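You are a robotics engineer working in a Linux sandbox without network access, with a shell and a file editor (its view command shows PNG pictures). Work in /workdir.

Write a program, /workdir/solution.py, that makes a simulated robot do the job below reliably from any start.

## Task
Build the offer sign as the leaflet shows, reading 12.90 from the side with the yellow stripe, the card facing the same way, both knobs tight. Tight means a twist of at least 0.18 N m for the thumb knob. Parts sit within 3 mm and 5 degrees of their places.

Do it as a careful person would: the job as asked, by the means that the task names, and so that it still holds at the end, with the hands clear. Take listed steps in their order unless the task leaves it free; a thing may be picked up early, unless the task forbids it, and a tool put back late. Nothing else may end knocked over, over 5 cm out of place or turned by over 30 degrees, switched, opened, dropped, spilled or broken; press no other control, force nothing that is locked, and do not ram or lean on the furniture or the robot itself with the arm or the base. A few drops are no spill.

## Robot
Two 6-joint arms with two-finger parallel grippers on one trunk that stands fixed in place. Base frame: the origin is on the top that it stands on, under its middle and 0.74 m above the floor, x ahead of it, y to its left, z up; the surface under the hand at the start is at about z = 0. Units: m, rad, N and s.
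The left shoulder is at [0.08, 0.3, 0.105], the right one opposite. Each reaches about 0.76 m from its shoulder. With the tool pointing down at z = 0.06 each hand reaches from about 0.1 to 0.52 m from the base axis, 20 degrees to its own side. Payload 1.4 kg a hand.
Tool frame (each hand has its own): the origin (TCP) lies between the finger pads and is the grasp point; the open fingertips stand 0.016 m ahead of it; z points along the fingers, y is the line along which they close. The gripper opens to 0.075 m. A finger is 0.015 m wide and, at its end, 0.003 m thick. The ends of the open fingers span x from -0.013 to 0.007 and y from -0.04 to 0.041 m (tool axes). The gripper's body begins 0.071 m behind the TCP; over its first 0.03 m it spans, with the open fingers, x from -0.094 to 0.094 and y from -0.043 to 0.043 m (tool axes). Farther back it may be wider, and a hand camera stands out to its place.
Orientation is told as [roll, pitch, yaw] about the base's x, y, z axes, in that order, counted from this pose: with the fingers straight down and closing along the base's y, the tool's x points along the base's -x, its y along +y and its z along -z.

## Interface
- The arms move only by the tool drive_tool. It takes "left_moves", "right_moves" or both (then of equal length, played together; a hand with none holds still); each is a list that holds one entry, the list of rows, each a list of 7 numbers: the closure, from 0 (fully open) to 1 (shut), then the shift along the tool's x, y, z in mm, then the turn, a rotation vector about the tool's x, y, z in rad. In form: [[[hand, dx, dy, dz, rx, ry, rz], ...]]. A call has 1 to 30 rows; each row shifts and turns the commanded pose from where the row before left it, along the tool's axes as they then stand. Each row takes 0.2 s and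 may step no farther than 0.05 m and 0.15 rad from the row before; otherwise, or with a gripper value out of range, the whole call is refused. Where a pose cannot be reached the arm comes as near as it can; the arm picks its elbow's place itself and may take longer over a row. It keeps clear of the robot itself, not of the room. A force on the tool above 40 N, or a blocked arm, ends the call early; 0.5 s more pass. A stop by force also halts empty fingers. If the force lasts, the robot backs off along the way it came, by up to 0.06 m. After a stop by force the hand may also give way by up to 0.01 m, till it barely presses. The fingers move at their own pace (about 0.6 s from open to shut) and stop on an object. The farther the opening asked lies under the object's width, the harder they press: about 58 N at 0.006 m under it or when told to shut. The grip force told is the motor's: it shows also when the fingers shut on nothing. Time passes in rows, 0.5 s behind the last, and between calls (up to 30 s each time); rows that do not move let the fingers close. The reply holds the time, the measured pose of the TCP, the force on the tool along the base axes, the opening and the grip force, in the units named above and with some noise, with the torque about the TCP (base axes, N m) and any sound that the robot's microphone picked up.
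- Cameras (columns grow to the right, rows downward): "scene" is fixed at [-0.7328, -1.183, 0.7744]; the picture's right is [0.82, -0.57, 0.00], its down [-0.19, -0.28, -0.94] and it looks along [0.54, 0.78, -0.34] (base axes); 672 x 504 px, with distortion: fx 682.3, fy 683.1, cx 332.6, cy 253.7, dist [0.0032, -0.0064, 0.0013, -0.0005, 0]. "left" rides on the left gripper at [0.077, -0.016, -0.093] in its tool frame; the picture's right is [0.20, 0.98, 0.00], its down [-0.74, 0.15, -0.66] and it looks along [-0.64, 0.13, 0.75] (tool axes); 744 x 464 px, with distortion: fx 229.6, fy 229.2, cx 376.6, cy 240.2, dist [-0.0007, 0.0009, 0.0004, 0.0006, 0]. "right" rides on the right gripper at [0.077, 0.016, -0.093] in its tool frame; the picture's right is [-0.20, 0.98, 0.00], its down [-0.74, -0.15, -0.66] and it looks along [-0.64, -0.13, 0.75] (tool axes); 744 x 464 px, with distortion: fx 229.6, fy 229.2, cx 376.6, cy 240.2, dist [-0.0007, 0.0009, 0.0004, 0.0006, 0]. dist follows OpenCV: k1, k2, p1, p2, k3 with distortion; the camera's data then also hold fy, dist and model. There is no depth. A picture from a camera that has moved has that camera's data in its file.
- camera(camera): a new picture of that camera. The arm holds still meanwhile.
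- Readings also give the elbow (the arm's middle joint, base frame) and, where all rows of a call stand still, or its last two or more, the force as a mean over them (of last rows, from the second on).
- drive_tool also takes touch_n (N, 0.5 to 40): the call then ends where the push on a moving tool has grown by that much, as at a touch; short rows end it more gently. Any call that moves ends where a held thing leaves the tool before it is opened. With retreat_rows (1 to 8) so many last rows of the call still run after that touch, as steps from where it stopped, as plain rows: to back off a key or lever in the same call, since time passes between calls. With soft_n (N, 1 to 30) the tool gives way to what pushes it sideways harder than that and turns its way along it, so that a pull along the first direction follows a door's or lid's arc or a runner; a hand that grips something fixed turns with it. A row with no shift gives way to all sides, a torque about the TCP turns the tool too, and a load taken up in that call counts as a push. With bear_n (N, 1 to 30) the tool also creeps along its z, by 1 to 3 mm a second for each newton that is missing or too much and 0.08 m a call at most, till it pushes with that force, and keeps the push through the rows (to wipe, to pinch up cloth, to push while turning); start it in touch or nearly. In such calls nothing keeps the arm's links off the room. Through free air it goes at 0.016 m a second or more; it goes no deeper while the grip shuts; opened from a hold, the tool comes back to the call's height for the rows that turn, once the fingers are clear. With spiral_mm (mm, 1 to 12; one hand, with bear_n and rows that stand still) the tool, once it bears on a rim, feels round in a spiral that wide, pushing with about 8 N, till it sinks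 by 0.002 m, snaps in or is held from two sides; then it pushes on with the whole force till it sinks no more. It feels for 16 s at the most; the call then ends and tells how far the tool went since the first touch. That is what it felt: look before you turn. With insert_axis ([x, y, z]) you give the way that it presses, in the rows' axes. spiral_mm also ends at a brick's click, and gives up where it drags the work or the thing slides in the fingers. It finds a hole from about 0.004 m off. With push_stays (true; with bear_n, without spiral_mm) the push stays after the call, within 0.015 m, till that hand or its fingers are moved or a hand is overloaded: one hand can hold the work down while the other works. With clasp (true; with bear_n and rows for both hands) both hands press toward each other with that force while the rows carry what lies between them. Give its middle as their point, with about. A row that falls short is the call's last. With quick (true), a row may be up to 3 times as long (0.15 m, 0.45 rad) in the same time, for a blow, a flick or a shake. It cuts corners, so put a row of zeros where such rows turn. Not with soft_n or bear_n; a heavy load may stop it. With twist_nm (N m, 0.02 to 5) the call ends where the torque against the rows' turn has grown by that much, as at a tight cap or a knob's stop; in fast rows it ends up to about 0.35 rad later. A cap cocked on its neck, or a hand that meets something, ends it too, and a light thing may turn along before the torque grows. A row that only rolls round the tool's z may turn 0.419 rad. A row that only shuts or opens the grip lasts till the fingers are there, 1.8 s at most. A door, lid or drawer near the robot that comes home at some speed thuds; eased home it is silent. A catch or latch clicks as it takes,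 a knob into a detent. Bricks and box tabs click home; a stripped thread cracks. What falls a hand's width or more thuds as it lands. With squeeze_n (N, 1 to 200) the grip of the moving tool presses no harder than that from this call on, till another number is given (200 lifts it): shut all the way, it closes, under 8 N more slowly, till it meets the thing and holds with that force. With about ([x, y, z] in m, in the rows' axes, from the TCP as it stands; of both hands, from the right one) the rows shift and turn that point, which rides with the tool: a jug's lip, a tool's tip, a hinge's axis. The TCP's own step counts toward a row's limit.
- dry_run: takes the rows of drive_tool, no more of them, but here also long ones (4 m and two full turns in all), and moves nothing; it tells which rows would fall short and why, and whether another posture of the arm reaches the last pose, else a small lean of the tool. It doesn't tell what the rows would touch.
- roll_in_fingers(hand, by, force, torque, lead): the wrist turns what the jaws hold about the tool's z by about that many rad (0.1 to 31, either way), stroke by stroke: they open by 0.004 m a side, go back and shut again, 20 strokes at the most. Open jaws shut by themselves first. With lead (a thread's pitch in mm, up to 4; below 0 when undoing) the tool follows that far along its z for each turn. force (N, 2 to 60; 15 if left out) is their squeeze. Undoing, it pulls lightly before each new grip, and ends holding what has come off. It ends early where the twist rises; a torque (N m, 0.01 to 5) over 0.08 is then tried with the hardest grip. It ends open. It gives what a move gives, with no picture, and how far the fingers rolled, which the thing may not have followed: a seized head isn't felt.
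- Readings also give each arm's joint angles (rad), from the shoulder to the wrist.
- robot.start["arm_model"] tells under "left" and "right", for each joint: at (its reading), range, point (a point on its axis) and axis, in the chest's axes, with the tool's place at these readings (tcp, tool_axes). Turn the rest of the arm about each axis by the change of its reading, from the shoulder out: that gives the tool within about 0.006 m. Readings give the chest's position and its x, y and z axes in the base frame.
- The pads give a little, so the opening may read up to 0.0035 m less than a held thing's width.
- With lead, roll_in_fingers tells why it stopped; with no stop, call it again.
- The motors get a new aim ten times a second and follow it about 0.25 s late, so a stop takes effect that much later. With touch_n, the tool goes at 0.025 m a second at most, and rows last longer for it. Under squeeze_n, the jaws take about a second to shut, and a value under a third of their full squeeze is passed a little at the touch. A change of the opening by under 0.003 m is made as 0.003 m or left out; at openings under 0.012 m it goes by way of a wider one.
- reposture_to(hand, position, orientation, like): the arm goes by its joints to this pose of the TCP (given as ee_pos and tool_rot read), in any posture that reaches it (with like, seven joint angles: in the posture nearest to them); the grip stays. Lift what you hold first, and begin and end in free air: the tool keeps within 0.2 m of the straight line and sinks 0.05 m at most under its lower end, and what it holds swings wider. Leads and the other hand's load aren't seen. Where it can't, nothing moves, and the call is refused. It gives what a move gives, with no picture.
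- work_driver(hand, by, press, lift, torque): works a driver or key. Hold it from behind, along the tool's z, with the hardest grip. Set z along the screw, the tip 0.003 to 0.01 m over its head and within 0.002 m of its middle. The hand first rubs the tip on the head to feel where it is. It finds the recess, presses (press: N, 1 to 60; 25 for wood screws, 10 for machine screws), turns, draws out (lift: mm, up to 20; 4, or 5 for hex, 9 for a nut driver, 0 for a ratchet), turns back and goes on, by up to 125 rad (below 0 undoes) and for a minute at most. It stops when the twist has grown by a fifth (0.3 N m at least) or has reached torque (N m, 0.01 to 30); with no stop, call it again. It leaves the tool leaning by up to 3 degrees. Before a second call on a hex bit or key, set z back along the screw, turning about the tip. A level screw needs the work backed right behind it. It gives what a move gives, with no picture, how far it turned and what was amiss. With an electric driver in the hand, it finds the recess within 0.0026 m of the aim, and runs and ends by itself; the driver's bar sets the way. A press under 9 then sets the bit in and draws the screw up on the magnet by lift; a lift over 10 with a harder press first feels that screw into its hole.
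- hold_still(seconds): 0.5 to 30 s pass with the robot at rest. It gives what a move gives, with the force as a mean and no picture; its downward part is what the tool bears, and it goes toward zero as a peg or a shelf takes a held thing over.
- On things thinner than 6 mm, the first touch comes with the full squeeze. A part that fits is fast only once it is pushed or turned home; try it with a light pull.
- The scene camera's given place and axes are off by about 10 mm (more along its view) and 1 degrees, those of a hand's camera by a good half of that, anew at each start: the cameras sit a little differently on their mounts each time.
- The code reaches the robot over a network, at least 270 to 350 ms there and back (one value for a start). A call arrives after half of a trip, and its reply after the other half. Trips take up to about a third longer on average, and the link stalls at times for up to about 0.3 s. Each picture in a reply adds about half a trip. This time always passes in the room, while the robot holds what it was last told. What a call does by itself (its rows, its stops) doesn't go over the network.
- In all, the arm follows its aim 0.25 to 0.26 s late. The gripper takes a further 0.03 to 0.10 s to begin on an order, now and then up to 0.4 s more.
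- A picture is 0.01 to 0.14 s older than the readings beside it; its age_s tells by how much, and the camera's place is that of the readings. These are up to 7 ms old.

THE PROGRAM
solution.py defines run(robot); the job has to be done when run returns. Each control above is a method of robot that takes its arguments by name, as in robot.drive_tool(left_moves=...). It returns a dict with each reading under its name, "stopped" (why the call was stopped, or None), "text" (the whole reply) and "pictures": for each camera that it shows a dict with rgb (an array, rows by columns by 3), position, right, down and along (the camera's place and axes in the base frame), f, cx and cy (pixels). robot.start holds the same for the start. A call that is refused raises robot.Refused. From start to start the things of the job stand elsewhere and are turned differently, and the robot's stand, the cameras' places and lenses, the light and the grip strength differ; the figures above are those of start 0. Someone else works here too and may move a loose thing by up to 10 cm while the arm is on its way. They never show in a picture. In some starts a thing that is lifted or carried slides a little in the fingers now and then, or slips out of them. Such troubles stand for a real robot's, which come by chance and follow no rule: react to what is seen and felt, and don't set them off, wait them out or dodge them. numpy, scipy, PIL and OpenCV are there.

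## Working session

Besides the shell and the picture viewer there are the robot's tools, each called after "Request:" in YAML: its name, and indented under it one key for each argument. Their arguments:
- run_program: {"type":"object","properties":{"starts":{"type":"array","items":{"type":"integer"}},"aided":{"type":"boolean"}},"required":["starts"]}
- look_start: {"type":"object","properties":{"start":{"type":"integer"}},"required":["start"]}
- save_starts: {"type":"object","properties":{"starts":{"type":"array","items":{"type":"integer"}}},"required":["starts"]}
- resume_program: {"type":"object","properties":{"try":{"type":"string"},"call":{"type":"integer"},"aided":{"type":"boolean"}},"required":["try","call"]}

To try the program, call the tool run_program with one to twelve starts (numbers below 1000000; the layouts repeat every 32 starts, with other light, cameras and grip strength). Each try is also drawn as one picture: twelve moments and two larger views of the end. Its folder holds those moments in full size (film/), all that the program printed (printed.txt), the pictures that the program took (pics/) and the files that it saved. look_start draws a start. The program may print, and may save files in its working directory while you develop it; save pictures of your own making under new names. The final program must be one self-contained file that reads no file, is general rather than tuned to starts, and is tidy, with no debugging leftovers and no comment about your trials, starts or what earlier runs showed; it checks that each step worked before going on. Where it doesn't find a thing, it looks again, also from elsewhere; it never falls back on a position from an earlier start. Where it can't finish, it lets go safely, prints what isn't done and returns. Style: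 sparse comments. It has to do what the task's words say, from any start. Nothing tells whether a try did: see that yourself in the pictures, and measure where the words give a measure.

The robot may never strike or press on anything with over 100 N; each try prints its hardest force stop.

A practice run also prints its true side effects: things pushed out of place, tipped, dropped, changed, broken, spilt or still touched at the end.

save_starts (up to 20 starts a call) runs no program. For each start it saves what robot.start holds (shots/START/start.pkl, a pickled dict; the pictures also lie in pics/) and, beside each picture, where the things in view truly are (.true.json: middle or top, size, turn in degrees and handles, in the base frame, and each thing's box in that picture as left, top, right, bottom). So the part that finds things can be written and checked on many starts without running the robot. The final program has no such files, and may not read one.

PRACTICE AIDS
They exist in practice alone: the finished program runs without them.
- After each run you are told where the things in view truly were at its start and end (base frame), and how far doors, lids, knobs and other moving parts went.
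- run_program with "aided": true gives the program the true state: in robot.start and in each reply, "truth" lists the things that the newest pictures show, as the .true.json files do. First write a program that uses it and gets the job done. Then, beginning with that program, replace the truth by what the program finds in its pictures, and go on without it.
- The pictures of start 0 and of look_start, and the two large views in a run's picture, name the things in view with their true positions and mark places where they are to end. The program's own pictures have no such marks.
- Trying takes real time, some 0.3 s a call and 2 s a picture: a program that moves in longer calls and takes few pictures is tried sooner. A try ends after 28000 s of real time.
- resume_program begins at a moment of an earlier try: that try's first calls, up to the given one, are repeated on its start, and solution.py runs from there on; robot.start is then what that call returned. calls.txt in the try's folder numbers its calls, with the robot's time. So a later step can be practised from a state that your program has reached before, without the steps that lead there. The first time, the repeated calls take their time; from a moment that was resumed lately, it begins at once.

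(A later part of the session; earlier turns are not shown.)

Request:
run_program:
  starts: [10,11,12,13,14,15,16,17,18,19,20,30]
  aided: true

```text
start 10: the program did not end by itself; ended at 194 s after 67 calls; force stops 0; side effects: none; picture: runs/023_start10/film.png
truly, at the start (base frame, m): tile rail middle [0.536, 0.098, 0.007], turned 72.0 degrees; card rail middle [0.42, 0.257, 0.01], turned 84.0 degrees; top rail middle [0.221, 0.139, 0.006], turned -25.0 degrees; sign post middle [0.345, -0.052, 0.091], turned -86.0 degrees; sign post middle [0.349, -0.112, 0.091], turned -86.0 degrees; offer card middle [0.391, -0.079, 0.043], turned -86.0 degrees; figure one tile middle [0.277, -0.35, 0.025], turned 127.0 degrees; figure two tile middle [0.362, -0.332, 0.025], turned -91.0 degrees; decimal point tile middle [0.432, -0.364, 0.025], turned -5.0 degrees; figure nine tile middle [0.359, -0.437, 0.025], turned -145.0 degrees; figure zero tile middle [0.149, -0.51, 0.025], turned -53.0 degrees; thumb knob middle [0.549, -0.146, 0.01], turned -78.0 degrees; thumb knob middle [0.351, 0.234, 0.01], turned 161.0 degrees; sign base middle [0.25, -0.15, 0.018], turned -90.0 degrees; figure six tile middle [0.235, -0.43, 0.025], turned -92.0 degrees; post holder middle [0.367, -0.081, 0.012], turned -86.0 degrees
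truly, at the end (base frame, m): tile rail middle [0.536, 0.098, 0.007], turned 72.0 degrees; card rail middle [0.42, 0.257, 0.01], turned 84.0 degrees; top rail middle [0.221, 0.139, 0.006], turned -25.0 degrees; sign post middle [0.345, -0.052, 0.091], turned -86.0 degrees; sign post middle [0.349, -0.112, 0.091], turned -86.0 degrees; offer card middle [0.391, -0.079, 0.043], turned -86.0 degrees; figure one tile middle [0.277, -0.35, 0.025], turned 127.0 degrees; figure two tile middle [0.362, -0.332, 0.025], turned -91.0 degrees; decimal point tile middle [0.432, -0.364, 0.025], turned -5.0 degrees; figure nine tile middle [0.359, -0.437, 0.025], turned -145.0 degrees; figure zero tile middle [0.149, -0.51, 0.025], turned -53.0 degrees; thumb knob middle [0.549, -0.146, 0.01], turned -78.0 degrees; thumb knob middle [0.351, 0.234, 0.01], turned 161.0 degrees; figure six tile middle [0.235, -0.43, 0.025], turned -92.0 degrees; figure three tile middle [0.315, -0.5, 0.025], turned -86.0 degrees

start 11: the program ran to its end; ended at 509 s after 138 calls; force stops 0; side effects: none; picture: runs/023_start11/film.png
truly, at the start (base frame, m): tile rail middle [0.225, 0.71, 0.007], turned -98.0 degrees; card rail middle [0.03, 0.551, 0.01], turned -49.0 degrees; top rail middle [0.504, 0.599, 0.006], turned 96.0 degrees; sign post middle [0.368, 0.393, 0.091], turned -89.0 degrees; sign post middle [0.369, 0.333, 0.091], turned -89.0 degrees; offer card middle [0.412, 0.364, 0.043], turned -89.0 degrees; figure one tile middle [0.394, 0.061, 0.025], turned 94.0 degrees; figure two tile middle [0.283, 0.162, 0.025], turned -173.0 degrees; decimal point tile middle [0.349, 0.142, 0.025], turned 63.0 degrees; figure nine tile middle [0.173, -0.043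, 0.025], turned -138.0 degrees; figure zero tile middle [0.314, 0.088, 0.025], turned 103.0 degrees; thumb knob middle [0.303, 0.587, 0.01], turned -155.0 degrees; thumb knob middle [0.44, 0.741, 0.01], turned -99.0 degrees; violet price fence middle [0.38, -0.315, 0.026], turned -90.0 degrees; aloe price fence middle [0.42, -0.315, 0.026], turned -90.0 degrees; peach price fence middle [0.46, -0.315, 0.026], turned -90.0 degrees
truly, at the end (base frame, m): tile rail middle [0.225, 0.71, 0.007], turned -98.0 degrees; card rail middle [0.03, 0.551, 0.01], turned -49.0 degrees; top rail middle [0.504, 0.599, 0.006], turned 96.0 degrees; sign post middle [0.368, 0.393, 0.091], turned -89.0 degrees; sign post middle [0.369, 0.333, 0.091], turned -89.0 degrees; offer card middle [0.412, 0.364, 0.043], turned -89.0 degrees; figure one tile middle [0.394, 0.061, 0.025], turned 94.0 degrees; figure two tile middle [0.283, 0.162, 0.025], turned -173.0 degrees; decimal point tile middle [0.349, 0.142, 0.025], turned 63.0 degrees; figure nine tile middle [0.173, -0.043, 0.025], turned -138.0 degrees; figure zero tile middle [0.314, 0.088, 0.025], turned 103.0 degrees; thumb knob middle [0.303, 0.587, 0.01], turned -155.0 degrees; thumb knob middle [0.44, 0.741, 0.01], turned -99.0 degrees; sign base middle [0.25, 0.35, 0.018], turned -90.0 degrees; post holder middle [0.388, 0.364, 0.012], turned -89.0 degrees
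Traceback (most recent call last):
  File "solution.py", line 2068, in run
    try: job.survey();job.read_tiles()
                      ~~~~~~~~~~~~~~^^
  File "solution.py", line 1592, in read_tiles
    raise Failure("the tiles can't all be read")
<run_path>.Failure: the tiles can't all be read

cpu 131 calls 138 pics 36 BAD [('offer sign leaflet', [-29.0, 42.0, -1.0]), ('figure three tile', [-120.0, -14.0, -0.0]), ('figure six tile', [-40.0, -84.0, -0.0]), ('tile rail', None), ('card rail', None), ('top rail', [9.0, 2.0, 0.0]), ('sign post', None), ('sign post', None), ('offer card', None), ('figure one tile', [-111.0, 101.0, 0.0]), ('decimal point tile', [-66.0, 20.0, 0.0]), ('figure nine tile', [22.0, 29.0, -0.0]), ('figure zero tile', [-31.0, 74.0, 0.0]), ('thumb knob', None), ('thumb knob', None), ('post holder', None)]

start 12: the program ran to its end; ended at 278 s after 85 calls; force stops 0; side effects: none; picture: runs/023_start12/film.png
truly, at the start (base frame, m): tile rail middle [0.312, 0.319, 0.007], turned -92.0 degrees; card rail middle [0.385, 0.253, 0.01], turned -84.0 degrees; top rail middle [0.484, 0.209, 0.006], turned 70.0 degrees; sign post middle [0.368, -0.047, 0.091], turned -81.0 degrees; sign post middle [0.378, -0.106, 0.091], turned -81.0 degrees; offer card middle [0.416, -0.069, 0.043], turned -81.0 degrees; figure one tile middle [0.199, -0.381, 0.025], turned -120.0 degrees; figure two tile middle [0.301, -0.325, 0.025], turned 130.0 degrees; decimal point tile middle [0.272, -0.409, 0.025], turned -103.0 degrees; figure nine tile middle [0.147, -0.198, 0.025], turned -103.0 degrees; figure zero tile middle [0.161, -0.075, 0.025], turned -60.0 degrees; thumb knob middle [0.131, 0.038, 0.01], turned -127.0 degrees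; figure three tile middle [0.315, -0.4, 0.025], turned -86.0 degrees; figure six tile middle [0.235, -0.33, 0.025], turned -92.0 degrees; offer sign leaflet middle [0.631, -0.296, 0.133], turned -90.0 degrees; post holder middle [0.393, -0.073, 0.012], turned -81.0 degrees
truly, at the end (base frame, m): tile rail middle [0.312, 0.319, 0.007], turned -92.0 degrees; card rail middle [0.385, 0.253, 0.01], turned -84.0 degrees; top rail middle [0.484, 0.209, 0.006], turned 70.0 degrees; sign post middle [0.368, -0.047, 0.091], turned -81.0 degrees; sign post middle [0.378, -0.106, 0.091], turned -81.0 degrees; offer card middle [0.416, -0.069, 0.043], turned -81.0 degrees; figure one tile middle [0.199, -0.381, 0.025], turned -120.0 degrees; figure two tile middle [0.301, -0.325, 0.025], turned 130.0 degrees; decimal point tile middle [0.272, -0.409, 0.025], turned -103.0 degrees; figure nine tile middle [0.147, -0.198, 0.025], turned -103.0 degrees; figure zero tile middle [0.161, -0.075, 0.025], turned -60.0 degrees; thumb knob middle [0.131, 0.038, 0.01], turned -127.0 degrees; figure three tile middle [0.315, -0.4, 0.025], turned -86.0 degrees; figure six tile middle [0.235, -0.33, 0.025], turned -92.0 degrees; offer sign leaflet middle [0.631, -0.296, 0.133], turned -90.0 degrees; post holder middle [0.393, -0.073, 0.012], turned -81.0 degrees
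cpu 60 calls 85 pics 22 BAD [('card rail', [2.0, -12.0, -0.0])]

start 13: the program ran to its end; ended at 284 s after 82 calls; force stops 0; side effects: sign leaflet is still touched; picture: runs/023_start13/film.png
truly, at the start (base frame, m): tile rail middle [0.282, 0.266, 0.007], turned -90.0 degrees; card rail middle [0.362, 0.219, 0.01], turned -88.0 degrees; top rail middle [0.553, 0.238, 0.006], turned 145.0 degrees; sign post middle [0.415, -0.01, 0.091], turned -90.0 degrees; sign post middle [0.416, -0.07, 0.091], turned -90.0 degrees; offer card middle [0.459, -0.04, 0.043], turned -90.0 degrees; figure one tile middle [0.344, -0.273, 0.025], turned -161.0 degrees; figure two tile middle [0.419, -0.217, 0.025], turned -9.0 degrees; decimal point tile middle [0.392, -0.176, 0.025], turned 149.0 degrees; figure zero tile middle [0.48, -0.242, 0.025], turned -91.0 degrees; thumb knob middle [0.099, 0.119, 0.01], turned 94.0 degrees; thumb knob middle [0.345, -0.052, 0.01], turned 75.0 degrees; figure three tile middle [0.315, -0.4, 0.025], turned -86.0 degrees; figure six tile middle [0.235, -0.33, 0.025], turned -92.0 degrees; offer sign leaflet middle [0.619, -0.209, 0.133], turned -89.0 degrees; post holder middle [0.435, -0.04, 0.012], turned -90.0 degrees
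truly, at the end (base frame, m): tile rail middle [0.282, 0.266, 0.007], turned -90.0 degrees; card rail middle [0.362, 0.219, 0.01], turned -88.0 degrees; top rail middle [0.553, 0.238, 0.006], turned 145.0 degrees; sign post middle [0.415, -0.01, 0.091], turned -90.0 degrees; sign post middle [0.416, -0.07, 0.091], turned -90.0 degrees; offer card middle [0.459, -0.04, 0.043], turned -90.0 degrees; figure one tile middle [0.344, -0.273, 0.025], turned -161.0 degrees; figure two tile middle [0.419, -0.217, 0.025], turned -9.0 degrees; decimal point tile middle [0.392, -0.176, 0.025], turned 149.0 degrees; figure zero tile middle [0.48, -0.242, 0.025], turned -91.0 degrees; thumb knob middle [0.099, 0.119, 0.01], turned 94.0 degrees; thumb knob middle [0.345, -0.052, 0.01], turned 75.0 degrees; offer sign leaflet middle [0.624, -0.205, 0.133], turned -90.0 degrees; post holder middle [0.435, -0.04, 0.012], turned -90.0 degrees; sign base middle [0.25, -0.05, 0.018], turned -90.0 degrees; figure three tile middle [0.315, -0.4, 0.025], turned -86.0 degrees
cpu 52 calls 82 pics 19 BAD [('card rail', [-0.0, 13.0, -0.0])]

start 14: the program did not end by itself; ended at 142 s after 50 calls; force stops 0; side effects: none; picture: runs/023_start14/film.png
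truly, at the start (base frame, m): tile rail middle [0.289, 0.394, 0.007], turned -82.0 degrees; card rail middle [0.388, 0.358, 0.01], turned -86.0 degrees; top rail middle [0.486, 0.209, 0.006], turned -79.0 degrees; sign post middle [0.336, 0.073, 0.091], turned -90.0 degrees; sign post middle [0.337, 0.013, 0.091], turned -90.0 degrees; offer card middle [0.38, 0.044, 0.043], turned -90.0 degrees; figure one tile middle [0.426, -0.306, 0.025], turned 6.0 degrees; figure two tile middle [0.408, -0.15, 0.025], turned -24.0 degrees; decimal point tile middle [0.275, -0.201, 0.025], turned 10.0 degrees; figure nine tile middle [0.429, -0.052, 0.025], turned 55.0 degrees; figure zero tile middle [0.256, -0.344, 0.025], turned -92.0 degrees; thumb knob middle [0.187, 0.351, 0.01], turned 96.0 degrees; thumb knob middle [0.074, 0.113, 0.01], turned 42.0 degrees; figure three tile middle [0.315, -0.3, 0.025], turned -86.0 degrees; figure six tile middle [0.235, -0.23, 0.025], turned -92.0 degrees; offer sign leaflet middle [0.58, -0.203, 0.133], turned -95.0 degrees
truly, at the end (base frame, m): tile rail middle [0.289, 0.394, 0.007], turned -82.0 degrees; card rail middle [0.388, 0.358, 0.01], turned -86.0 degrees; top rail middle [0.486, 0.209, 0.006], turned -79.0 degrees; sign post middle [0.336, 0.073, 0.091], turned -90.0 degrees; sign post middle [0.337, 0.013, 0.091], turned -90.0 degrees; offer card middle [0.38, 0.044, 0.043], turned -90.0 degrees; figure one tile middle [0.426, -0.306, 0.025], turned 6.0 degrees; figure two tile middle [0.408, -0.15, 0.025], turned -24.0 degrees; decimal point tile middle [0.275, -0.201, 0.025], turned 10.0 degrees; figure nine tile middle [0.429, -0.052, 0.025], turned 55.0 degrees; figure zero tile middle [0.256, -0.344,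 0.025], turned -92.0 degrees; thumb knob middle [0.187, 0.351, 0.01], turned 96.0 degrees; thumb knob middle [0.074, 0.113, 0.01], turned 42.0 degrees; post holder middle [0.356, 0.044, 0.012], turned -90.0 degrees; sign base middle [0.25, 0.05, 0.018], turned -90.0 degrees; lane divider middle [0.27, -0.599, 0.026], turned -92.0 degrees

start 15: the program did not end by itself; ended at 147 s after 52 calls; force stops 0; side effects: none; picture: runs/023_start15/film.png
truly, at the start (base frame, m): tile rail middle [0.094, 0.492, 0.007], turned -13.0 degrees; card rail middle [0.281, 0.364, 0.01], turned -4.0 degrees; top rail middle [0.513, 0.29, 0.006], turned -86.0 degrees; sign post middle [0.392, 0.196, 0.091], turned -92.0 degrees; sign post middle [0.39, 0.136, 0.091], turned -92.0 degrees; offer card middle [0.435, 0.164, 0.043], turned -92.0 degrees; figure one tile middle [0.309, -0.076, 0.025], turned 98.0 degrees; figure two tile middle [0.407, 0.03, 0.025], turned -26.0 degrees; decimal point tile middle [0.065, -0.077, 0.025], turned -9.0 degrees; figure nine tile middle [0.204, -0.196, 0.025], turned -80.0 degrees; figure zero tile middle [0.359, -0.06, 0.025], turned -87.0 degrees; thumb knob middle [0.391, 0.568, 0.01], turned -5.0 degrees; thumb knob middle [0.286, 0.421, 0.01], turned -66.0 degrees; figure three tile middle [0.315, -0.2, 0.025], turned -86.0 degrees; post holder middle [0.411, 0.165, 0.012], turned -92.0 degrees; sign base middle [0.25, 0.15, 0.018], turned -90.0 degrees
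truly, at the end (base frame, m): tile rail middle [0.094, 0.492, 0.007], turned -13.0 degrees; card rail middle [0.281, 0.364, 0.01], turned -4.0 degrees; top rail middle [0.513, 0.29, 0.006], turned -86.0 degrees; sign post middle [0.392, 0.196, 0.091], turned -92.0 degrees; sign post middle [0.39, 0.136, 0.091], turned -92.0 degrees; offer card middle [0.435, 0.164, 0.043], turned -92.0 degrees; figure one tile middle [0.309, -0.076, 0.025], turned 98.0 degrees; figure two tile middle [0.407, 0.03, 0.025], turned -26.0 degrees; decimal point tile middle [0.065, -0.077, 0.025], turned -9.0 degrees; figure nine tile middle [0.204, -0.196, 0.025], turned -80.0 degrees; figure zero tile middle [0.359, -0.06, 0.025], turned -87.0 degrees; thumb knob middle [0.391, 0.568, 0.01], turned -5.0 degrees; thumb knob middle [0.286, 0.421, 0.01], turned -66.0 degrees; post holder middle [0.411, 0.165, 0.012], turned -92.0 degrees; offer sign leaflet middle [0.572, -0.123, 0.133], turned -88.0 degrees; sign base middle [0.25, 0.15, 0.018], turned -90.0 degrees

start 16: the program ran to its end; ended at 381 s after 108 calls; force stops 0; side effects: none; picture: runs/023_start16/film.png
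truly, at the start (base frame, m): tile rail middle [0.138, 0.121, 0.007], turned 94.0 degrees; card rail middle [0.386, 0.269, 0.01], turned -87.0 degrees; top rail middle [0.509, 0.043, 0.006], turned 116.0 degrees; sign post middle [0.359, -0.057, 0.091], turned -87.0 degrees; sign post middle [0.362, -0.117, 0.091], turned -87.0 degrees; offer card middle [0.405, -0.084, 0.043], turned -87.0 degrees; figure one tile middle [0.22, -0.327, 0.025], turned 177.0 degrees; figure two tile middle [0.405, -0.24, 0.025], turned 92.0 degrees; decimal point tile middle [0.364, -0.56, 0.025], turned -24.0 degrees; figure nine tile middle [0.335, -0.6, 0.025], turned 178.0 degrees; figure zero tile middle [0.061, -0.529, 0.025], turned -41.0 degrees; thumb knob middle [0.199, 0.099, 0.01], turned 46.0 degrees; thumb knob middle [0.135, -0.074, 0.01], turned -35.0 degrees; offer sign leaflet middle [0.589, -0.428, 0.133], turned -81.0 degrees; figure six tile middle [0.235, -0.43, 0.025], turned -92.0 degrees; sign base middle [0.25, -0.15, 0.018], turned -90.0 degrees
truly, at the end (base frame, m): tile rail middle [0.138, 0.121, 0.007], turned 94.0 degrees; card rail middle [0.386, 0.269, 0.01], turned -87.0 degrees; top rail middle [0.509, 0.043, 0.006], turned 116.0 degrees; sign post middle [0.359, -0.057, 0.091], turned -87.0 degrees; sign post middle [0.362, -0.117, 0.091], turned -87.0 degrees; offer card middle [0.405, -0.084, 0.043], turned -87.0 degrees; figure one tile middle [0.22, -0.327, 0.025], turned 177.0 degrees; figure two tile middle [0.405, -0.24, 0.025], turned 92.0 degrees; decimal point tile middle [0.364, -0.56, 0.025], turned -24.0 degrees; figure nine tile middle [0.335, -0.6, 0.025], turned 178.0 degrees; figure zero tile middle [0.061, -0.529, 0.025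], turned -41.0 degrees; thumb knob middle [0.199, 0.099, 0.01], turned 46.0 degrees; thumb knob middle [0.135, -0.074, 0.01], turned -35.0 degrees; offer sign leaflet middle [0.589, -0.428, 0.133], turned -81.0 degrees; post holder middle [0.381, -0.086, 0.012], turned -87.0 degrees; figure three tile middle [0.315, -0.5, 0.025], turned -86.0 degrees
cpu 86 calls 108 pics 31 BAD [('card rail', [-1.0, 13.0, 0.0])]

start 17: the program did not end by itself; ended at 168 s after 60 calls; force stops 0; side effects: none; picture: runs/023_start17/film.png
truly, at the start (base frame, m): tile rail middle [0.317, 0.201, 0.007], turned -94.0 degrees; card rail middle [0.15, 0.16, 0.01], turned 84.0 degrees; top rail middle [0.493, 0.136, 0.006], turned 100.0 degrees; sign post middle [0.382, -0.115, 0.091], turned -77.0 degrees; sign post middle [0.395, -0.174, 0.091], turned -77.0 degrees; offer card middle [0.431, -0.135, 0.043], turned -77.0 degrees; figure one tile middle [0.035, -0.512, 0.025], turned 4.0 degrees; figure two tile middle [0.181, -0.381, 0.025], turned -23.0 degrees; decimal point tile middle [0.5, -0.329, 0.025], turned -5.0 degrees; figure nine tile middle [0.103, -0.116, 0.025], turned 137.0 degrees; figure zero tile middle [0.365, -0.41, 0.025], turned 75.0 degrees; thumb knob middle [0.39, 0.244, 0.01], turned 20.0 degrees; thumb knob middle [0.524, -0.06, 0.01], turned 94.0 degrees; post holder middle [0.408, -0.14, 0.012], turned -77.0 degrees; offer sign leaflet middle [0.632, -0.327, 0.133], turned -90.0 degrees; figure six tile middle [0.235, -0.43, 0.025], turned -92.0 degrees
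truly, at the end (base frame, m): tile rail middle [0.317, 0.201, 0.007], turned -94.0 degrees; card rail middle [0.15, 0.16, 0.01], turned 84.0 degrees; top rail middle [0.493, 0.136, 0.006], turned 100.0 degrees; sign post middle [0.382, -0.115, 0.091], turned -77.0 degrees; sign post middle [0.395, -0.174, 0.091], turned -77.0 degrees; offer card middle [0.431, -0.135, 0.043], turned -77.0 degrees; figure one tile middle [0.035, -0.512, 0.025], turned 4.0 degrees; figure two tile middle [0.181, -0.381, 0.025], turned -23.0 degrees; decimal point tile middle [0.5, -0.329, 0.025], turned -5.0 degrees; figure nine tile middle [0.103, -0.116, 0.025], turned 137.0 degrees; figure zero tile middle [0.365, -0.41, 0.025], turned 75.0 degrees; thumb knob middle [0.39, 0.244, 0.01], turned 20.0 degrees; sign base middle [0.25, -0.15, 0.018], turned -90.0 degrees; post holder middle [0.408, -0.14, 0.012], turned -77.0 degrees

start 18: the program ran to its end; ended at 265 s after 76 calls; force stops 0; side effects: none; picture: runs/023_start18/film.png
truly, at the start (base frame, m): tile rail middle [0.323, 0.472, 0.007], turned -89.0 degrees; card rail middle [0.162, 0.534, 0.01], turned 112.0 degrees; top rail middle [0.536, 0.426, 0.006], turned 172.0 degrees; sign post middle [0.363, 0.062, 0.091], turned -78.0 degrees; sign post middle [0.376, 0.003, 0.091], turned -78.0 degrees; offer card middle [0.412, 0.042, 0.043], turned -78.0 degrees; figure one tile middle [0.128, -0.141, 0.025], turned 15.0 degrees; figure two tile middle [0.219, -0.27, 0.025], turned -70.0 degrees; decimal point tile middle [0.49, 0.097, 0.025], turned 167.0 degrees; figure nine tile middle [0.303, -0.071, 0.025], turned -80.0 degrees; figure zero tile middle [0.148, 0.056, 0.025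], turned -101.0 degrees; thumb knob middle [0.443, 0.264, 0.01], turned -44.0 degrees; thumb knob middle [0.281, 0.317, 0.01], turned -34.0 degrees; figure three tile middle [0.315, -0.2, 0.025], turned -86.0 degrees; sign base middle [0.25, 0.15, 0.018], turned -90.0 degrees; violet price fence middle [0.38, -0.515, 0.026], turned -90.0 degrees
truly, at the end (base frame, m): tile rail middle [0.323, 0.472, 0.007], turned -89.0 degrees; card rail middle [0.162, 0.534, 0.01], turned 112.0 degrees; top rail middle [0.536, 0.426, 0.006], turned 172.0 degrees; sign post middle [0.363, 0.062, 0.091], turned -78.0 degrees; sign post middle [0.376, 0.003, 0.091], turned -78.0 degrees; offer card middle [0.412, 0.042, 0.043], turned -78.0 degrees; figure one tile middle [0.128, -0.141, 0.025], turned 15.0 degrees; decimal point tile middle [0.49, 0.097, 0.025], turned 167.0 degrees; figure nine tile middle [0.303, -0.071, 0.025], turned -80.0 degrees; figure zero tile middle [0.148, 0.056, 0.025], turned -101.0 degrees; thumb knob middle [0.443, 0.264, 0.01], turned -44.0 degrees; thumb knob middle [0.281, 0.317, 0.01], turned -34.0 degrees; sign base middle [0.25, 0.15, 0.018], turned -90.0 degrees; figure six tile middle [0.235, -0.13, 0.025], turned -92.0 degrees; post holder middle [0.389, 0.037, 0.012], turned -78.0 degrees; figure three tile middle [0.315, -0.2, 0.025], turned -86.0 degrees
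cpu 51 calls 76 pics 18 BAD [('sign post', [-7.0, -4.0, 0.0]), ('sign post', [-11.0, -3.0, 0.0]), ('post holder', [-12.0, -4.0, 0.0])]

start 19: the program ran to its end; ended at 266 s after 77 calls; force stops 0; side effects: none; picture: runs/023_start19/film.png
truly, at the start (base frame, m): tile rail middle [0.231, 0.262, 0.007], turned -90.0 degrees; card rail middle [0.337, 0.149, 0.01], turned -89.0 degrees; top rail middle [0.51, 0.209, 0.006], turned -123.0 degrees; sign post middle [0.36, -0.135, 0.091], turned -94.0 degrees; sign post middle [0.355, -0.195, 0.091], turned -94.0 degrees; offer card middle [0.401, -0.168, 0.043], turned -94.0 degrees; figure one tile middle [0.355, -0.399, 0.025], turned -92.0 degrees; figure two tile middle [0.217, -0.246, 0.025], turned 162.0 degrees; decimal point tile middle [0.167, -0.016, 0.025], turned 40.0 degrees; figure nine tile middle [0.265, -0.488, 0.025], turned -24.0 degrees; figure zero tile middle [0.308, -0.307, 0.025], turned -163.0 degrees; thumb knob middle [0.111, 0.01, 0.01], turned 109.0 degrees; thumb knob middle [0.162, 0.118, 0.01], turned 57.0 degrees; figure three tile middle [0.315, -0.4, 0.025], turned -86.0 degrees; post holder middle [0.377, -0.166, 0.012], turned -94.0 degrees; figure six tile middle [0.235, -0.33, 0.025], turned -92.0 degrees
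truly, at the end (base frame, m): tile rail middle [0.231, 0.262, 0.007], turned -90.0 degrees; card rail middle [0.337, 0.149, 0.01], turned -89.0 degrees; top rail middle [0.51, 0.209, 0.006], turned -123.0 degrees; sign post middle [0.36, -0.135, 0.091], turned -94.0 degrees; sign post middle [0.355, -0.195, 0.091], turned -94.0 degrees; offer card middle [0.401, -0.168, 0.043], turned -94.0 degrees; figure one tile middle [0.355, -0.399, 0.025], turned -92.0 degrees; figure two tile middle [0.217, -0.246, 0.025], turned 162.0 degrees; decimal point tile middle [0.167, -0.016, 0.025], turned 40.0 degrees; figure nine tile middle [0.265, -0.488, 0.025], turned -24.0 degrees; figure zero tile middle [0.308, -0.307, 0.025], turned -163.0 degrees; thumb knob middle [0.111, 0.01, 0.01], turned 109.0 degrees; thumb knob middle [0.162, 0.118, 0.01], turned 57.0 degrees; figure three tile middle [0.315, -0.4, 0.025], turned -86.0 degrees; lane divider middle [0.27, -0.699, 0.026], turned -92.0 degrees; figure six tile middle [0.235, -0.33, 0.025], turned -92.0 degrees
cpu 53 calls 77 pics 18 BAD [('offer sign leaflet', [75.0, -8.0, -1.0])]

start 20: the program ran to its end; ended at 282 s after 83 calls; force stops 0; side effects: none; picture: runs/023_start20/film.png
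truly, at the start (base frame, m): tile rail middle [0.204, 0.34, 0.007], turned -101.0 degrees; card rail middle [0.376, 0.341, 0.01], turned -98.0 degrees; top rail middle [0.496, 0.348, 0.006], turned -77.0 degrees; sign post middle [0.369, 0.041, 0.091], turned -99.0 degrees; sign post middle [0.36, -0.018, 0.091], turned -99.0 degrees; offer card middle [0.408, 0.005, 0.043], turned -99.0 degrees; figure one tile middle [0.17, -0.172, 0.025], turned 138.0 degrees; figure two tile middle [0.284, -0.134, 0.025], turned 104.0 degrees; decimal point tile middle [0.479, -0.05, 0.025], turned 29.0 degrees; figure nine tile middle [0.371, -0.257, 0.025], turned -74.0 degrees; figure zero tile middle [0.411, -0.146, 0.025], turned 72.0 degrees; thumb knob middle [0.548, 0.164, 0.01], turned -93.0 degrees; thumb knob middle [0.342, 0.177, 0.01], turned -67.0 degrees; figure three tile middle [0.315, -0.3, 0.025], turned -86.0 degrees; figure six tile middle [0.235, -0.23, 0.025], turned -92.0 degrees; offer sign leaflet middle [0.629, -0.216, 0.133], turned -89.0 degrees
truly, at the end (base frame, m): tile rail middle [0.204, 0.34, 0.007], turned -101.0 degrees; card rail middle [0.376, 0.341, 0.01], turned -98.0 degrees; top rail middle [0.496, 0.348, 0.006], turned -77.0 degrees; sign post middle [0.369, 0.041, 0.091], turned -99.0 degrees; sign post middle [0.36, -0.018, 0.091], turned -99.0 degrees; offer card middle [0.408, 0.005, 0.043], turned -99.0 degrees; figure one tile middle [0.17, -0.172, 0.025], turned 138.0 degrees; figure two tile middle [0.284, -0.134, 0.025], turned 104.0 degrees; decimal point tile middle [0.479, -0.05, 0.025], turned 29.0 degrees; figure nine tile middle [0.371, -0.257, 0.025], turned -74.0 degrees; figure zero tile middle [0.411,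 -0.146, 0.025], turned 72.0 degrees; thumb knob middle [0.548, 0.164, 0.01], turned -93.0 degrees; thumb knob middle [0.342, 0.177, 0.01], turned -67.0 degrees; post holder middle [0.385, 0.009, 0.012], turned -99.0 degrees; figure six tile middle [0.235, -0.23, 0.025], turned -92.0 degrees; sign base middle [0.25, 0.05, 0.018], turned -90.0 degrees
cpu 54 calls 83 pics 20 BAD [('card rail', [2.0, 13.0, -0.0])]

start 30: the program ran to its end; ended at 476 s after 130 calls; force stops 0; side effects: none; picture: runs/023_start30/film.png
truly, at the start (base frame, m): tile rail middle [0.098, 0.071, 0.007], turned -34.0 degrees; card rail middle [0.242, 0.111, 0.01], turned -60.0 degrees; top rail middle [0.287, 0.223, 0.006], turned 139.0 degrees; sign post middle [0.404, -0.053, 0.091], turned -46.0 degrees; sign post middle [0.446, -0.096, 0.091], turned -46.0 degrees; offer card middle [0.456, -0.044, 0.043], turned -46.0 degrees; figure one tile middle [0.35, -0.351, 0.025], turned 175.0 degrees; figure two tile middle [0.494, -0.003, 0.025], turned 99.0 degrees; decimal point tile middle [0.611, -0.266, 0.025], turned -125.0 degrees; figure nine tile middle [0.71, -0.404, 0.025], turned -63.0 degrees; figure zero tile middle [0.529, -0.23, 0.025], turned -13.0 degrees; thumb knob middle [0.243, -0.01, 0.01], turned 125.0 degrees; thumb knob middle [0.083, -0.149, 0.01], turned -48.0 degrees; sign base middle [0.354, -0.212, 0.018], turned -45.0 degrees; figure six tile middle [0.541, -0.421, 0.025], turned -47.0 degrees; post holder middle [0.439, -0.061, 0.012], turned -46.0 degrees
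truly, at the end (base frame, m): tile rail middle [0.098, 0.071, 0.007], turned -34.0 degrees; card rail middle [0.242, 0.111, 0.01], turned -60.0 degrees; top rail middle [0.287, 0.223, 0.006], turned 139.0 degrees; sign post middle [0.404, -0.053, 0.091], turned -46.0 degrees; sign post middle [0.446, -0.096, 0.091], turned -46.0 degrees; offer card middle [0.456, -0.044, 0.043], turned -46.0 degrees; figure one tile middle [0.35, -0.351, 0.025], turned 175.0 degrees; figure two tile middle [0.494, -0.003, 0.025], turned 99.0 degrees; decimal point tile middle [0.611, -0.266, 0.025], turned -125.0 degrees; figure nine tile middle [0.71, -0.404, 0.025], turned -63.0 degrees; figure zero tile middle [0.529, -0.23, 0.025], turned -13.0 degrees; thumb knob middle [0.243, -0.01, 0.01], turned 125.0 degrees; thumb knob middle [0.083, -0.149, 0.01], turned -48.0 degrees; post holder middle [0.439, -0.061, 0.012], turned -46.0 degrees; offer sign leaflet middle [0.749, -0.108, 0.133], turned -45.0 degrees; sign base middle [0.354, -0.212, 0.018], turned -45.0 degrees
cpu 110 calls 130 pics 36 BAD [('card rail', [-5.0, 13.0, 0.0]), ('figure one tile', [5.0, -1.0, 0.0])]
```

```bash
cd /workdir; for s in 10 14 15 17; do echo == $s; tail -3 runs/023_start$s/printed.txt; ls runs/023_start$s; done; dmesg 2>/dev/null | tail -8; free -m; ls -l --time-style=full-iso runs/023_start*/solution.py runs/023_start*/calls.txt | awk '{print $7,$9}'; echo; head -40 runs/023_start11/log.txt
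```

```text
== 10
calls.txt
film
film.png
pics
printed.txt
solution.py
== 14
calls.txt
film
film.png
pics
printed.txt
solution.py
== 15
calls.txt
film
film.png
pics
printed.txt
solution.py
== 17
calls.txt
film
film.png
pics
printed.txt
solution.py
               total        used        free      shared  buff/cache   available
Mem:            3987         318        3721          13         141        3668
Swap:              0           0           0
00:00:00.000000000 runs/023_start10/calls.txt
21:04:44.614701452 runs/023_start10/solution.py
00:00:00.000000000 runs/023_start11/calls.txt
21:05:06.287356573 runs/023_start11/solution.py
00:00:00.000000000 runs/023_start12/calls.txt
21:04:58.590967319 runs/023_start12/solution.py
00:00:00.000000000 runs/023_start13/calls.txt
21:05:13.275533752 runs/023_start13/solution.py
00:00:00.000000000 runs/023_start14/calls.txt
21:04:34.087722943 runs/023_start14/solution.py
00:00:00.000000000 runs/023_start15/calls.txt
21:04:16.923014125 runs/023_start15/solution.py
00:00:00.000000000 runs/023_start16/calls.txt
21:04:44.610088169 runs/023_start16/solution.py
00:00:00.000000000 runs/023_start17/calls.txt
21:04:18.774484990 runs/023_start17/solution.py
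00:00:00.000000000 runs/023_start18/calls.txt
21:04:18.730227008 runs/023_start18/solution.py
00:00:00.000000000 runs/023_start19/calls.txt
21:04:09.286073263 runs/023_start19/solution.py
00:00:00.000000000 runs/023_start20/calls.txt
21:04:42.193159530 runs/023_start20/solution.py
00:00:00.000000000 runs/023_start30/calls.txt
21:05:11.031127277 runs/023_start30/solution.py

  86 leaflet 0.3911
  86 hit holder [0.374 0.353 0.012] 0.2975
  86 hit tile rail [0.227 0.695 0.007] 0.4436
  86 hit card rail [0.022 0.557 0.01 ] 0.4243
  86 hit tile [0.275 0.152 0.025] 0.557
  86 hit tile [0.274 0.153 0.025] 0.4817
  86 hit tile [ 0.161 -0.052  0.025] 0.4108
  86 hit tile [ 0.154 -0.057  0.025] 0.3846
  86 hit tile [0.268 0.151 0.025] 0.3737
  86 hit tile [0.341 0.131 0.025] 0.3448
  86 hit tile [0.304 0.085 0.025] 0.1992
  86 hit tile [ 0.163 -0.048  0.025] 0.1102
  86 hit knob [ 0.64  -0.063  0.01 ] 0.379
  86 hit knob [0.302 0.572 0.01 ] 0.2526
  86 hit knob [ 0.583 -0.043  0.01 ] 0.1858
  86 hit knob [0.06  0.208 0.01 ] 0.1469
  86 hit knob [0.068 0.197 0.01 ] 0.1275
 113 hit holder [0.374 0.35  0.012] 0.2832
 113 hit tile rail [0.231 0.693 0.007] 0.3649
 113 hit card rail [0.715 0.037 0.01 ] 0.3541
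 113 hit top rail [ 0.68  -0.006  0.006] 0.1701
 113 hit tile [0.337 0.126 0.025] 0.3393
 113 hit tile [0.223 0.064 0.025] 0.2658
 113 hit tile [0.224 0.057 0.025] 0.2169
 113 hit tile [0.222 0.057 0.025] 0.1604
 113 hit knob [0.302 0.572 0.01 ] 0.3377
 113 hit knob [-0.035  0.383  0.01 ] 0.2437
 113 hit knob [0.064 0.206 0.01 ] 0.19
 113 hit knob [0.062 0.206 0.01 ] 0.1445
 113 hit knob [0.021 0.066 0.01 ] 0.1347
 138 hit holder [0.372 0.351 0.012] 0.3609
 138 hit tile rail [0.214 0.678 0.007] 0.3998
 138 hit card rail [0.005 0.535 0.01 ] 0.3684
 138 hit top rail [0.514 0.587 0.006] 0.4504
 138 hit tile [ 0.184 -0.027  0.025] 0.4561
 138 hit tile [0.419 0.08  0.025] 0.3523
 138 hit tile [0.421 0.078 0.025] 0.3407
 138 hit tile [ 0.19  -0.022  0.025] 0.3216
 138 hit tile [ 0.184 -0.026  0.025] 0.3092
 138 hit tile [0.334 0.012 0.025] 0.2995
```

```bash
cd /workdir/dev && cat >> off.py <<'E'
SH={'base':BASE,'holder':HOLDER,'card':CARD,'post':POST,'knob':KNOB,'tile rail':TILE_RAIL,'card rail':CARD_RAIL,'top rail':TOP_RAIL,'leaflet':LEAFLET}
def true_items(job):
    G=job.base.T@inv(tpose([t for t in job.truth if t['name']=='sign base'][0]));out=[]
    for t in job.truth:
        n=tname(t['name']);T=G@tpose(t)
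        if n=='tile': out.append((TILES[MARK[t['name'].split()[1]]],T))
        elif n=='leaflet': out.append((LEAFLET,T@frame((0,-0.0295,0),LEAFLET_LEAN)))
        elif n in SH: out.append((SH[n],T))
    return out
E
cat > v10.py <<'E'
from off import *
job=restore(latest(sys.argv[1],sys.argv[2]+'.pkl'))
print(len(job.pictures),[p.arm.name[0] for p in job.pictures])
for a in job.arms: print(a.cal[[0,6,7]]*1000)
ks=list(map(int,sys.argv[3:])) or range(12)
items=true_items(job)
sheet([cv2.resize(draw(job.pictures[k],items),None,fx=.8,fy=.8,interpolation=cv2.INTER_AREA) for k in ks],3)
E
python v10.py 11 cover
```

```text
Traceback (most recent call last):
  File "/workdir/dev/v10.py", line 2, in <module>
    job=restore(latest(sys.argv[1],sys.argv[2]+'.pkl'))
  File "/tmp/b/sol6143.py", line 1989, in restore
    u=Upk(open(name,'rb'));u.robot=robot;j=u.load();j.pools={a:posture_pool(a,25000) for a in j.arms}
                                           ~~~~~~^^
  File "/tmp/b/sol6143.py", line 1978, in persistent_load
    def persistent_load(self,p): return shapes()[p[1]] if p[0]=='shape' else globals()[p[1]] if p[0]=='cls' else self.robot
                                                                             ~~~~~~~~~^^^^^^
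KeyError: 'Dev'
```

View /workdir/view/a.png

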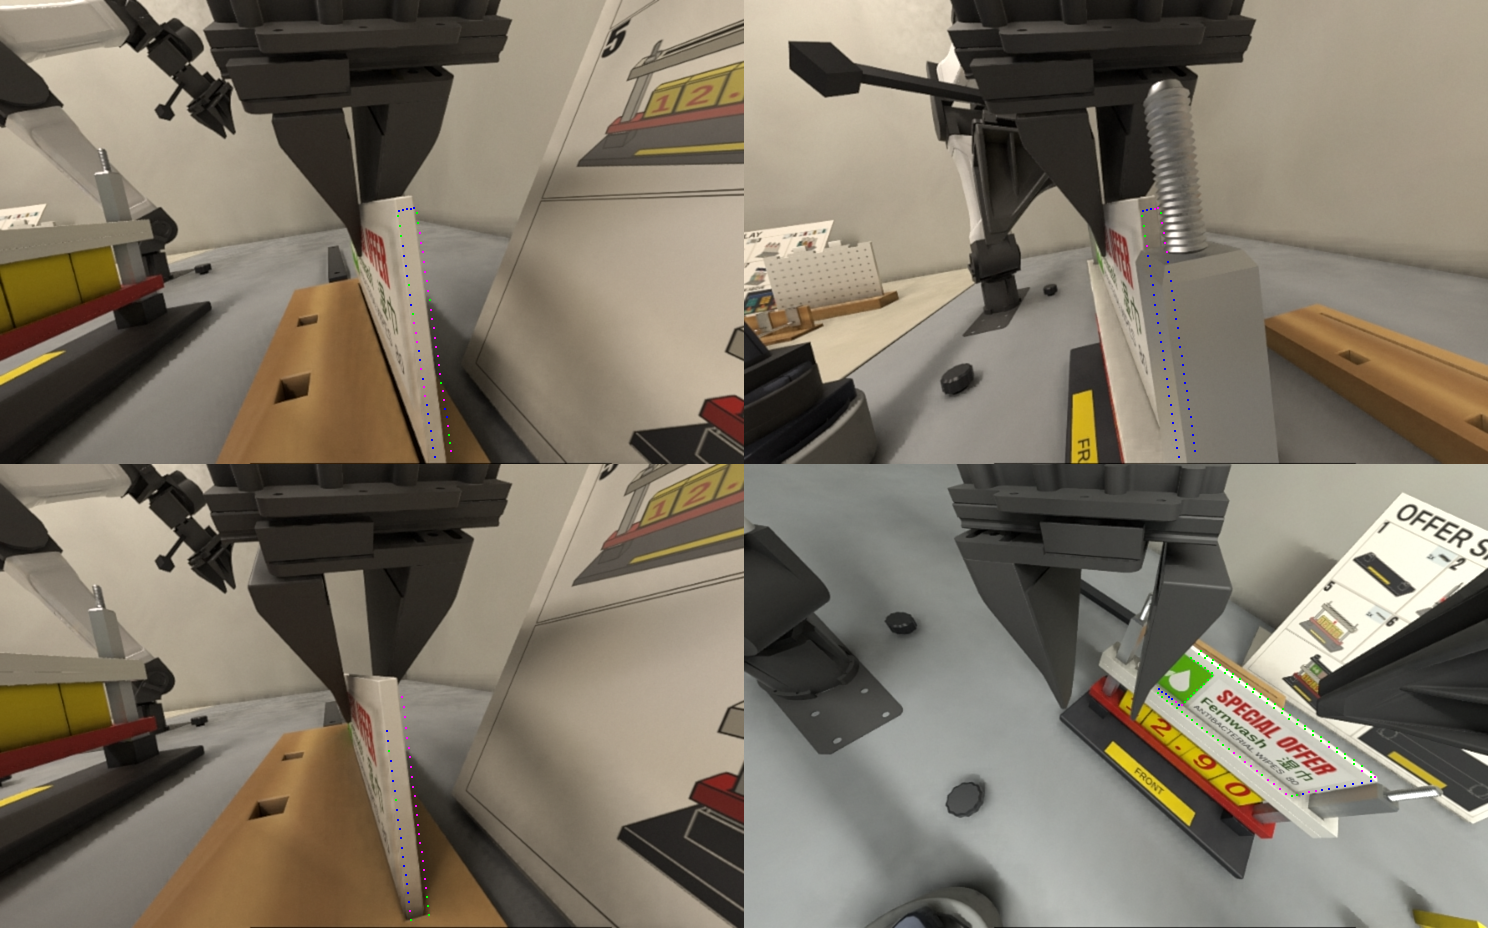

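```bash
cd /workdir && ls && wc -l src/*.py dev/*.py tools/*.py && cat tools/build.py
```

```text
data
dev
pics
runs
shots
solution.py
src
start0
tools
view
   115 src/a_geom.py
   182 src/b_arm.py
   150 src/c_shapes.py
    97 src/d_picture.py
    89 src/e_belief.py
   168 src/f_track.py
   162 src/g_sight.py
   177 src/h_plan.py
   133 src/i_drive.py
   199 src/j1_survey.py
   114 src/j2_read.py
   173 src/k_grasp.py
   112 src/m_handle.py
    42 src/n_seats.py
     9 dev/bases.py
   117 dev/common.py
    21 dev/lay.py
    46 dev/off.py
    21 dev/plans.py
    25 dev/plans2.py
     8 dev/r_card.py
    15 dev/r_hand.py
    37 dev/r_knob.py
    34 dev/r_knob2.py
    12 dev/r_post.py
    14 dev/r_rail.py
    24 dev/r_settle.py
    11 dev/r_survey.py
    11 dev/r_tiles.py
    22 dev/rec.py
    24 dev/survey.py
     5 dev/v1.py
     7 dev/v10.py
     5 dev/v2.py
     9 dev/v3.py
    10 dev/v4.py
     6 dev/v5.py
    12 dev/v6.py
    11 dev/v7.py
    15 dev/v8.py
     8 dev/v9.py
    89 tools/a_geom.py
    12 tools/build.py
    68 tools/fingerfit.py
    65 tools/fingerfit2.py
   192 tools/fit0.py
    27 tools/kin0.py
   103 tools/lib0.py
    14 tools/mont.py
    23 tools/plan_view.py
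     7 tools/truth.py
    12 tools/zoom.py
  3064 total
import glob,sys,os
def source(extra=()):
    return '\n\n'.join(open(f).read().rstrip('\n')+'\n' for f in sorted(glob.glob('/workdir/src/[a-z]*.py'))+list(extra))
def load(extra=()):
    """build the library as module 'sol'"""
    os.makedirs('/tmp/b',exist_ok=True);p='/tmp/b/sol%d.py'%os.getpid();open(p,'w').write(source(extra))
    import importlib.util
    sp=importlib.util.spec_from_file_location('sol',p);m=importlib.util.module_from_spec(sp);sys.modules['sol']=m;sp.loader.exec_module(m)
    import numpy as np;np.set_printoptions(precision=4,suppress=True,linewidth=170)
    return m
if __name__=='__main__':
    open('/workdir/solution.py','w').write(source(sys.argv[1:]))
```

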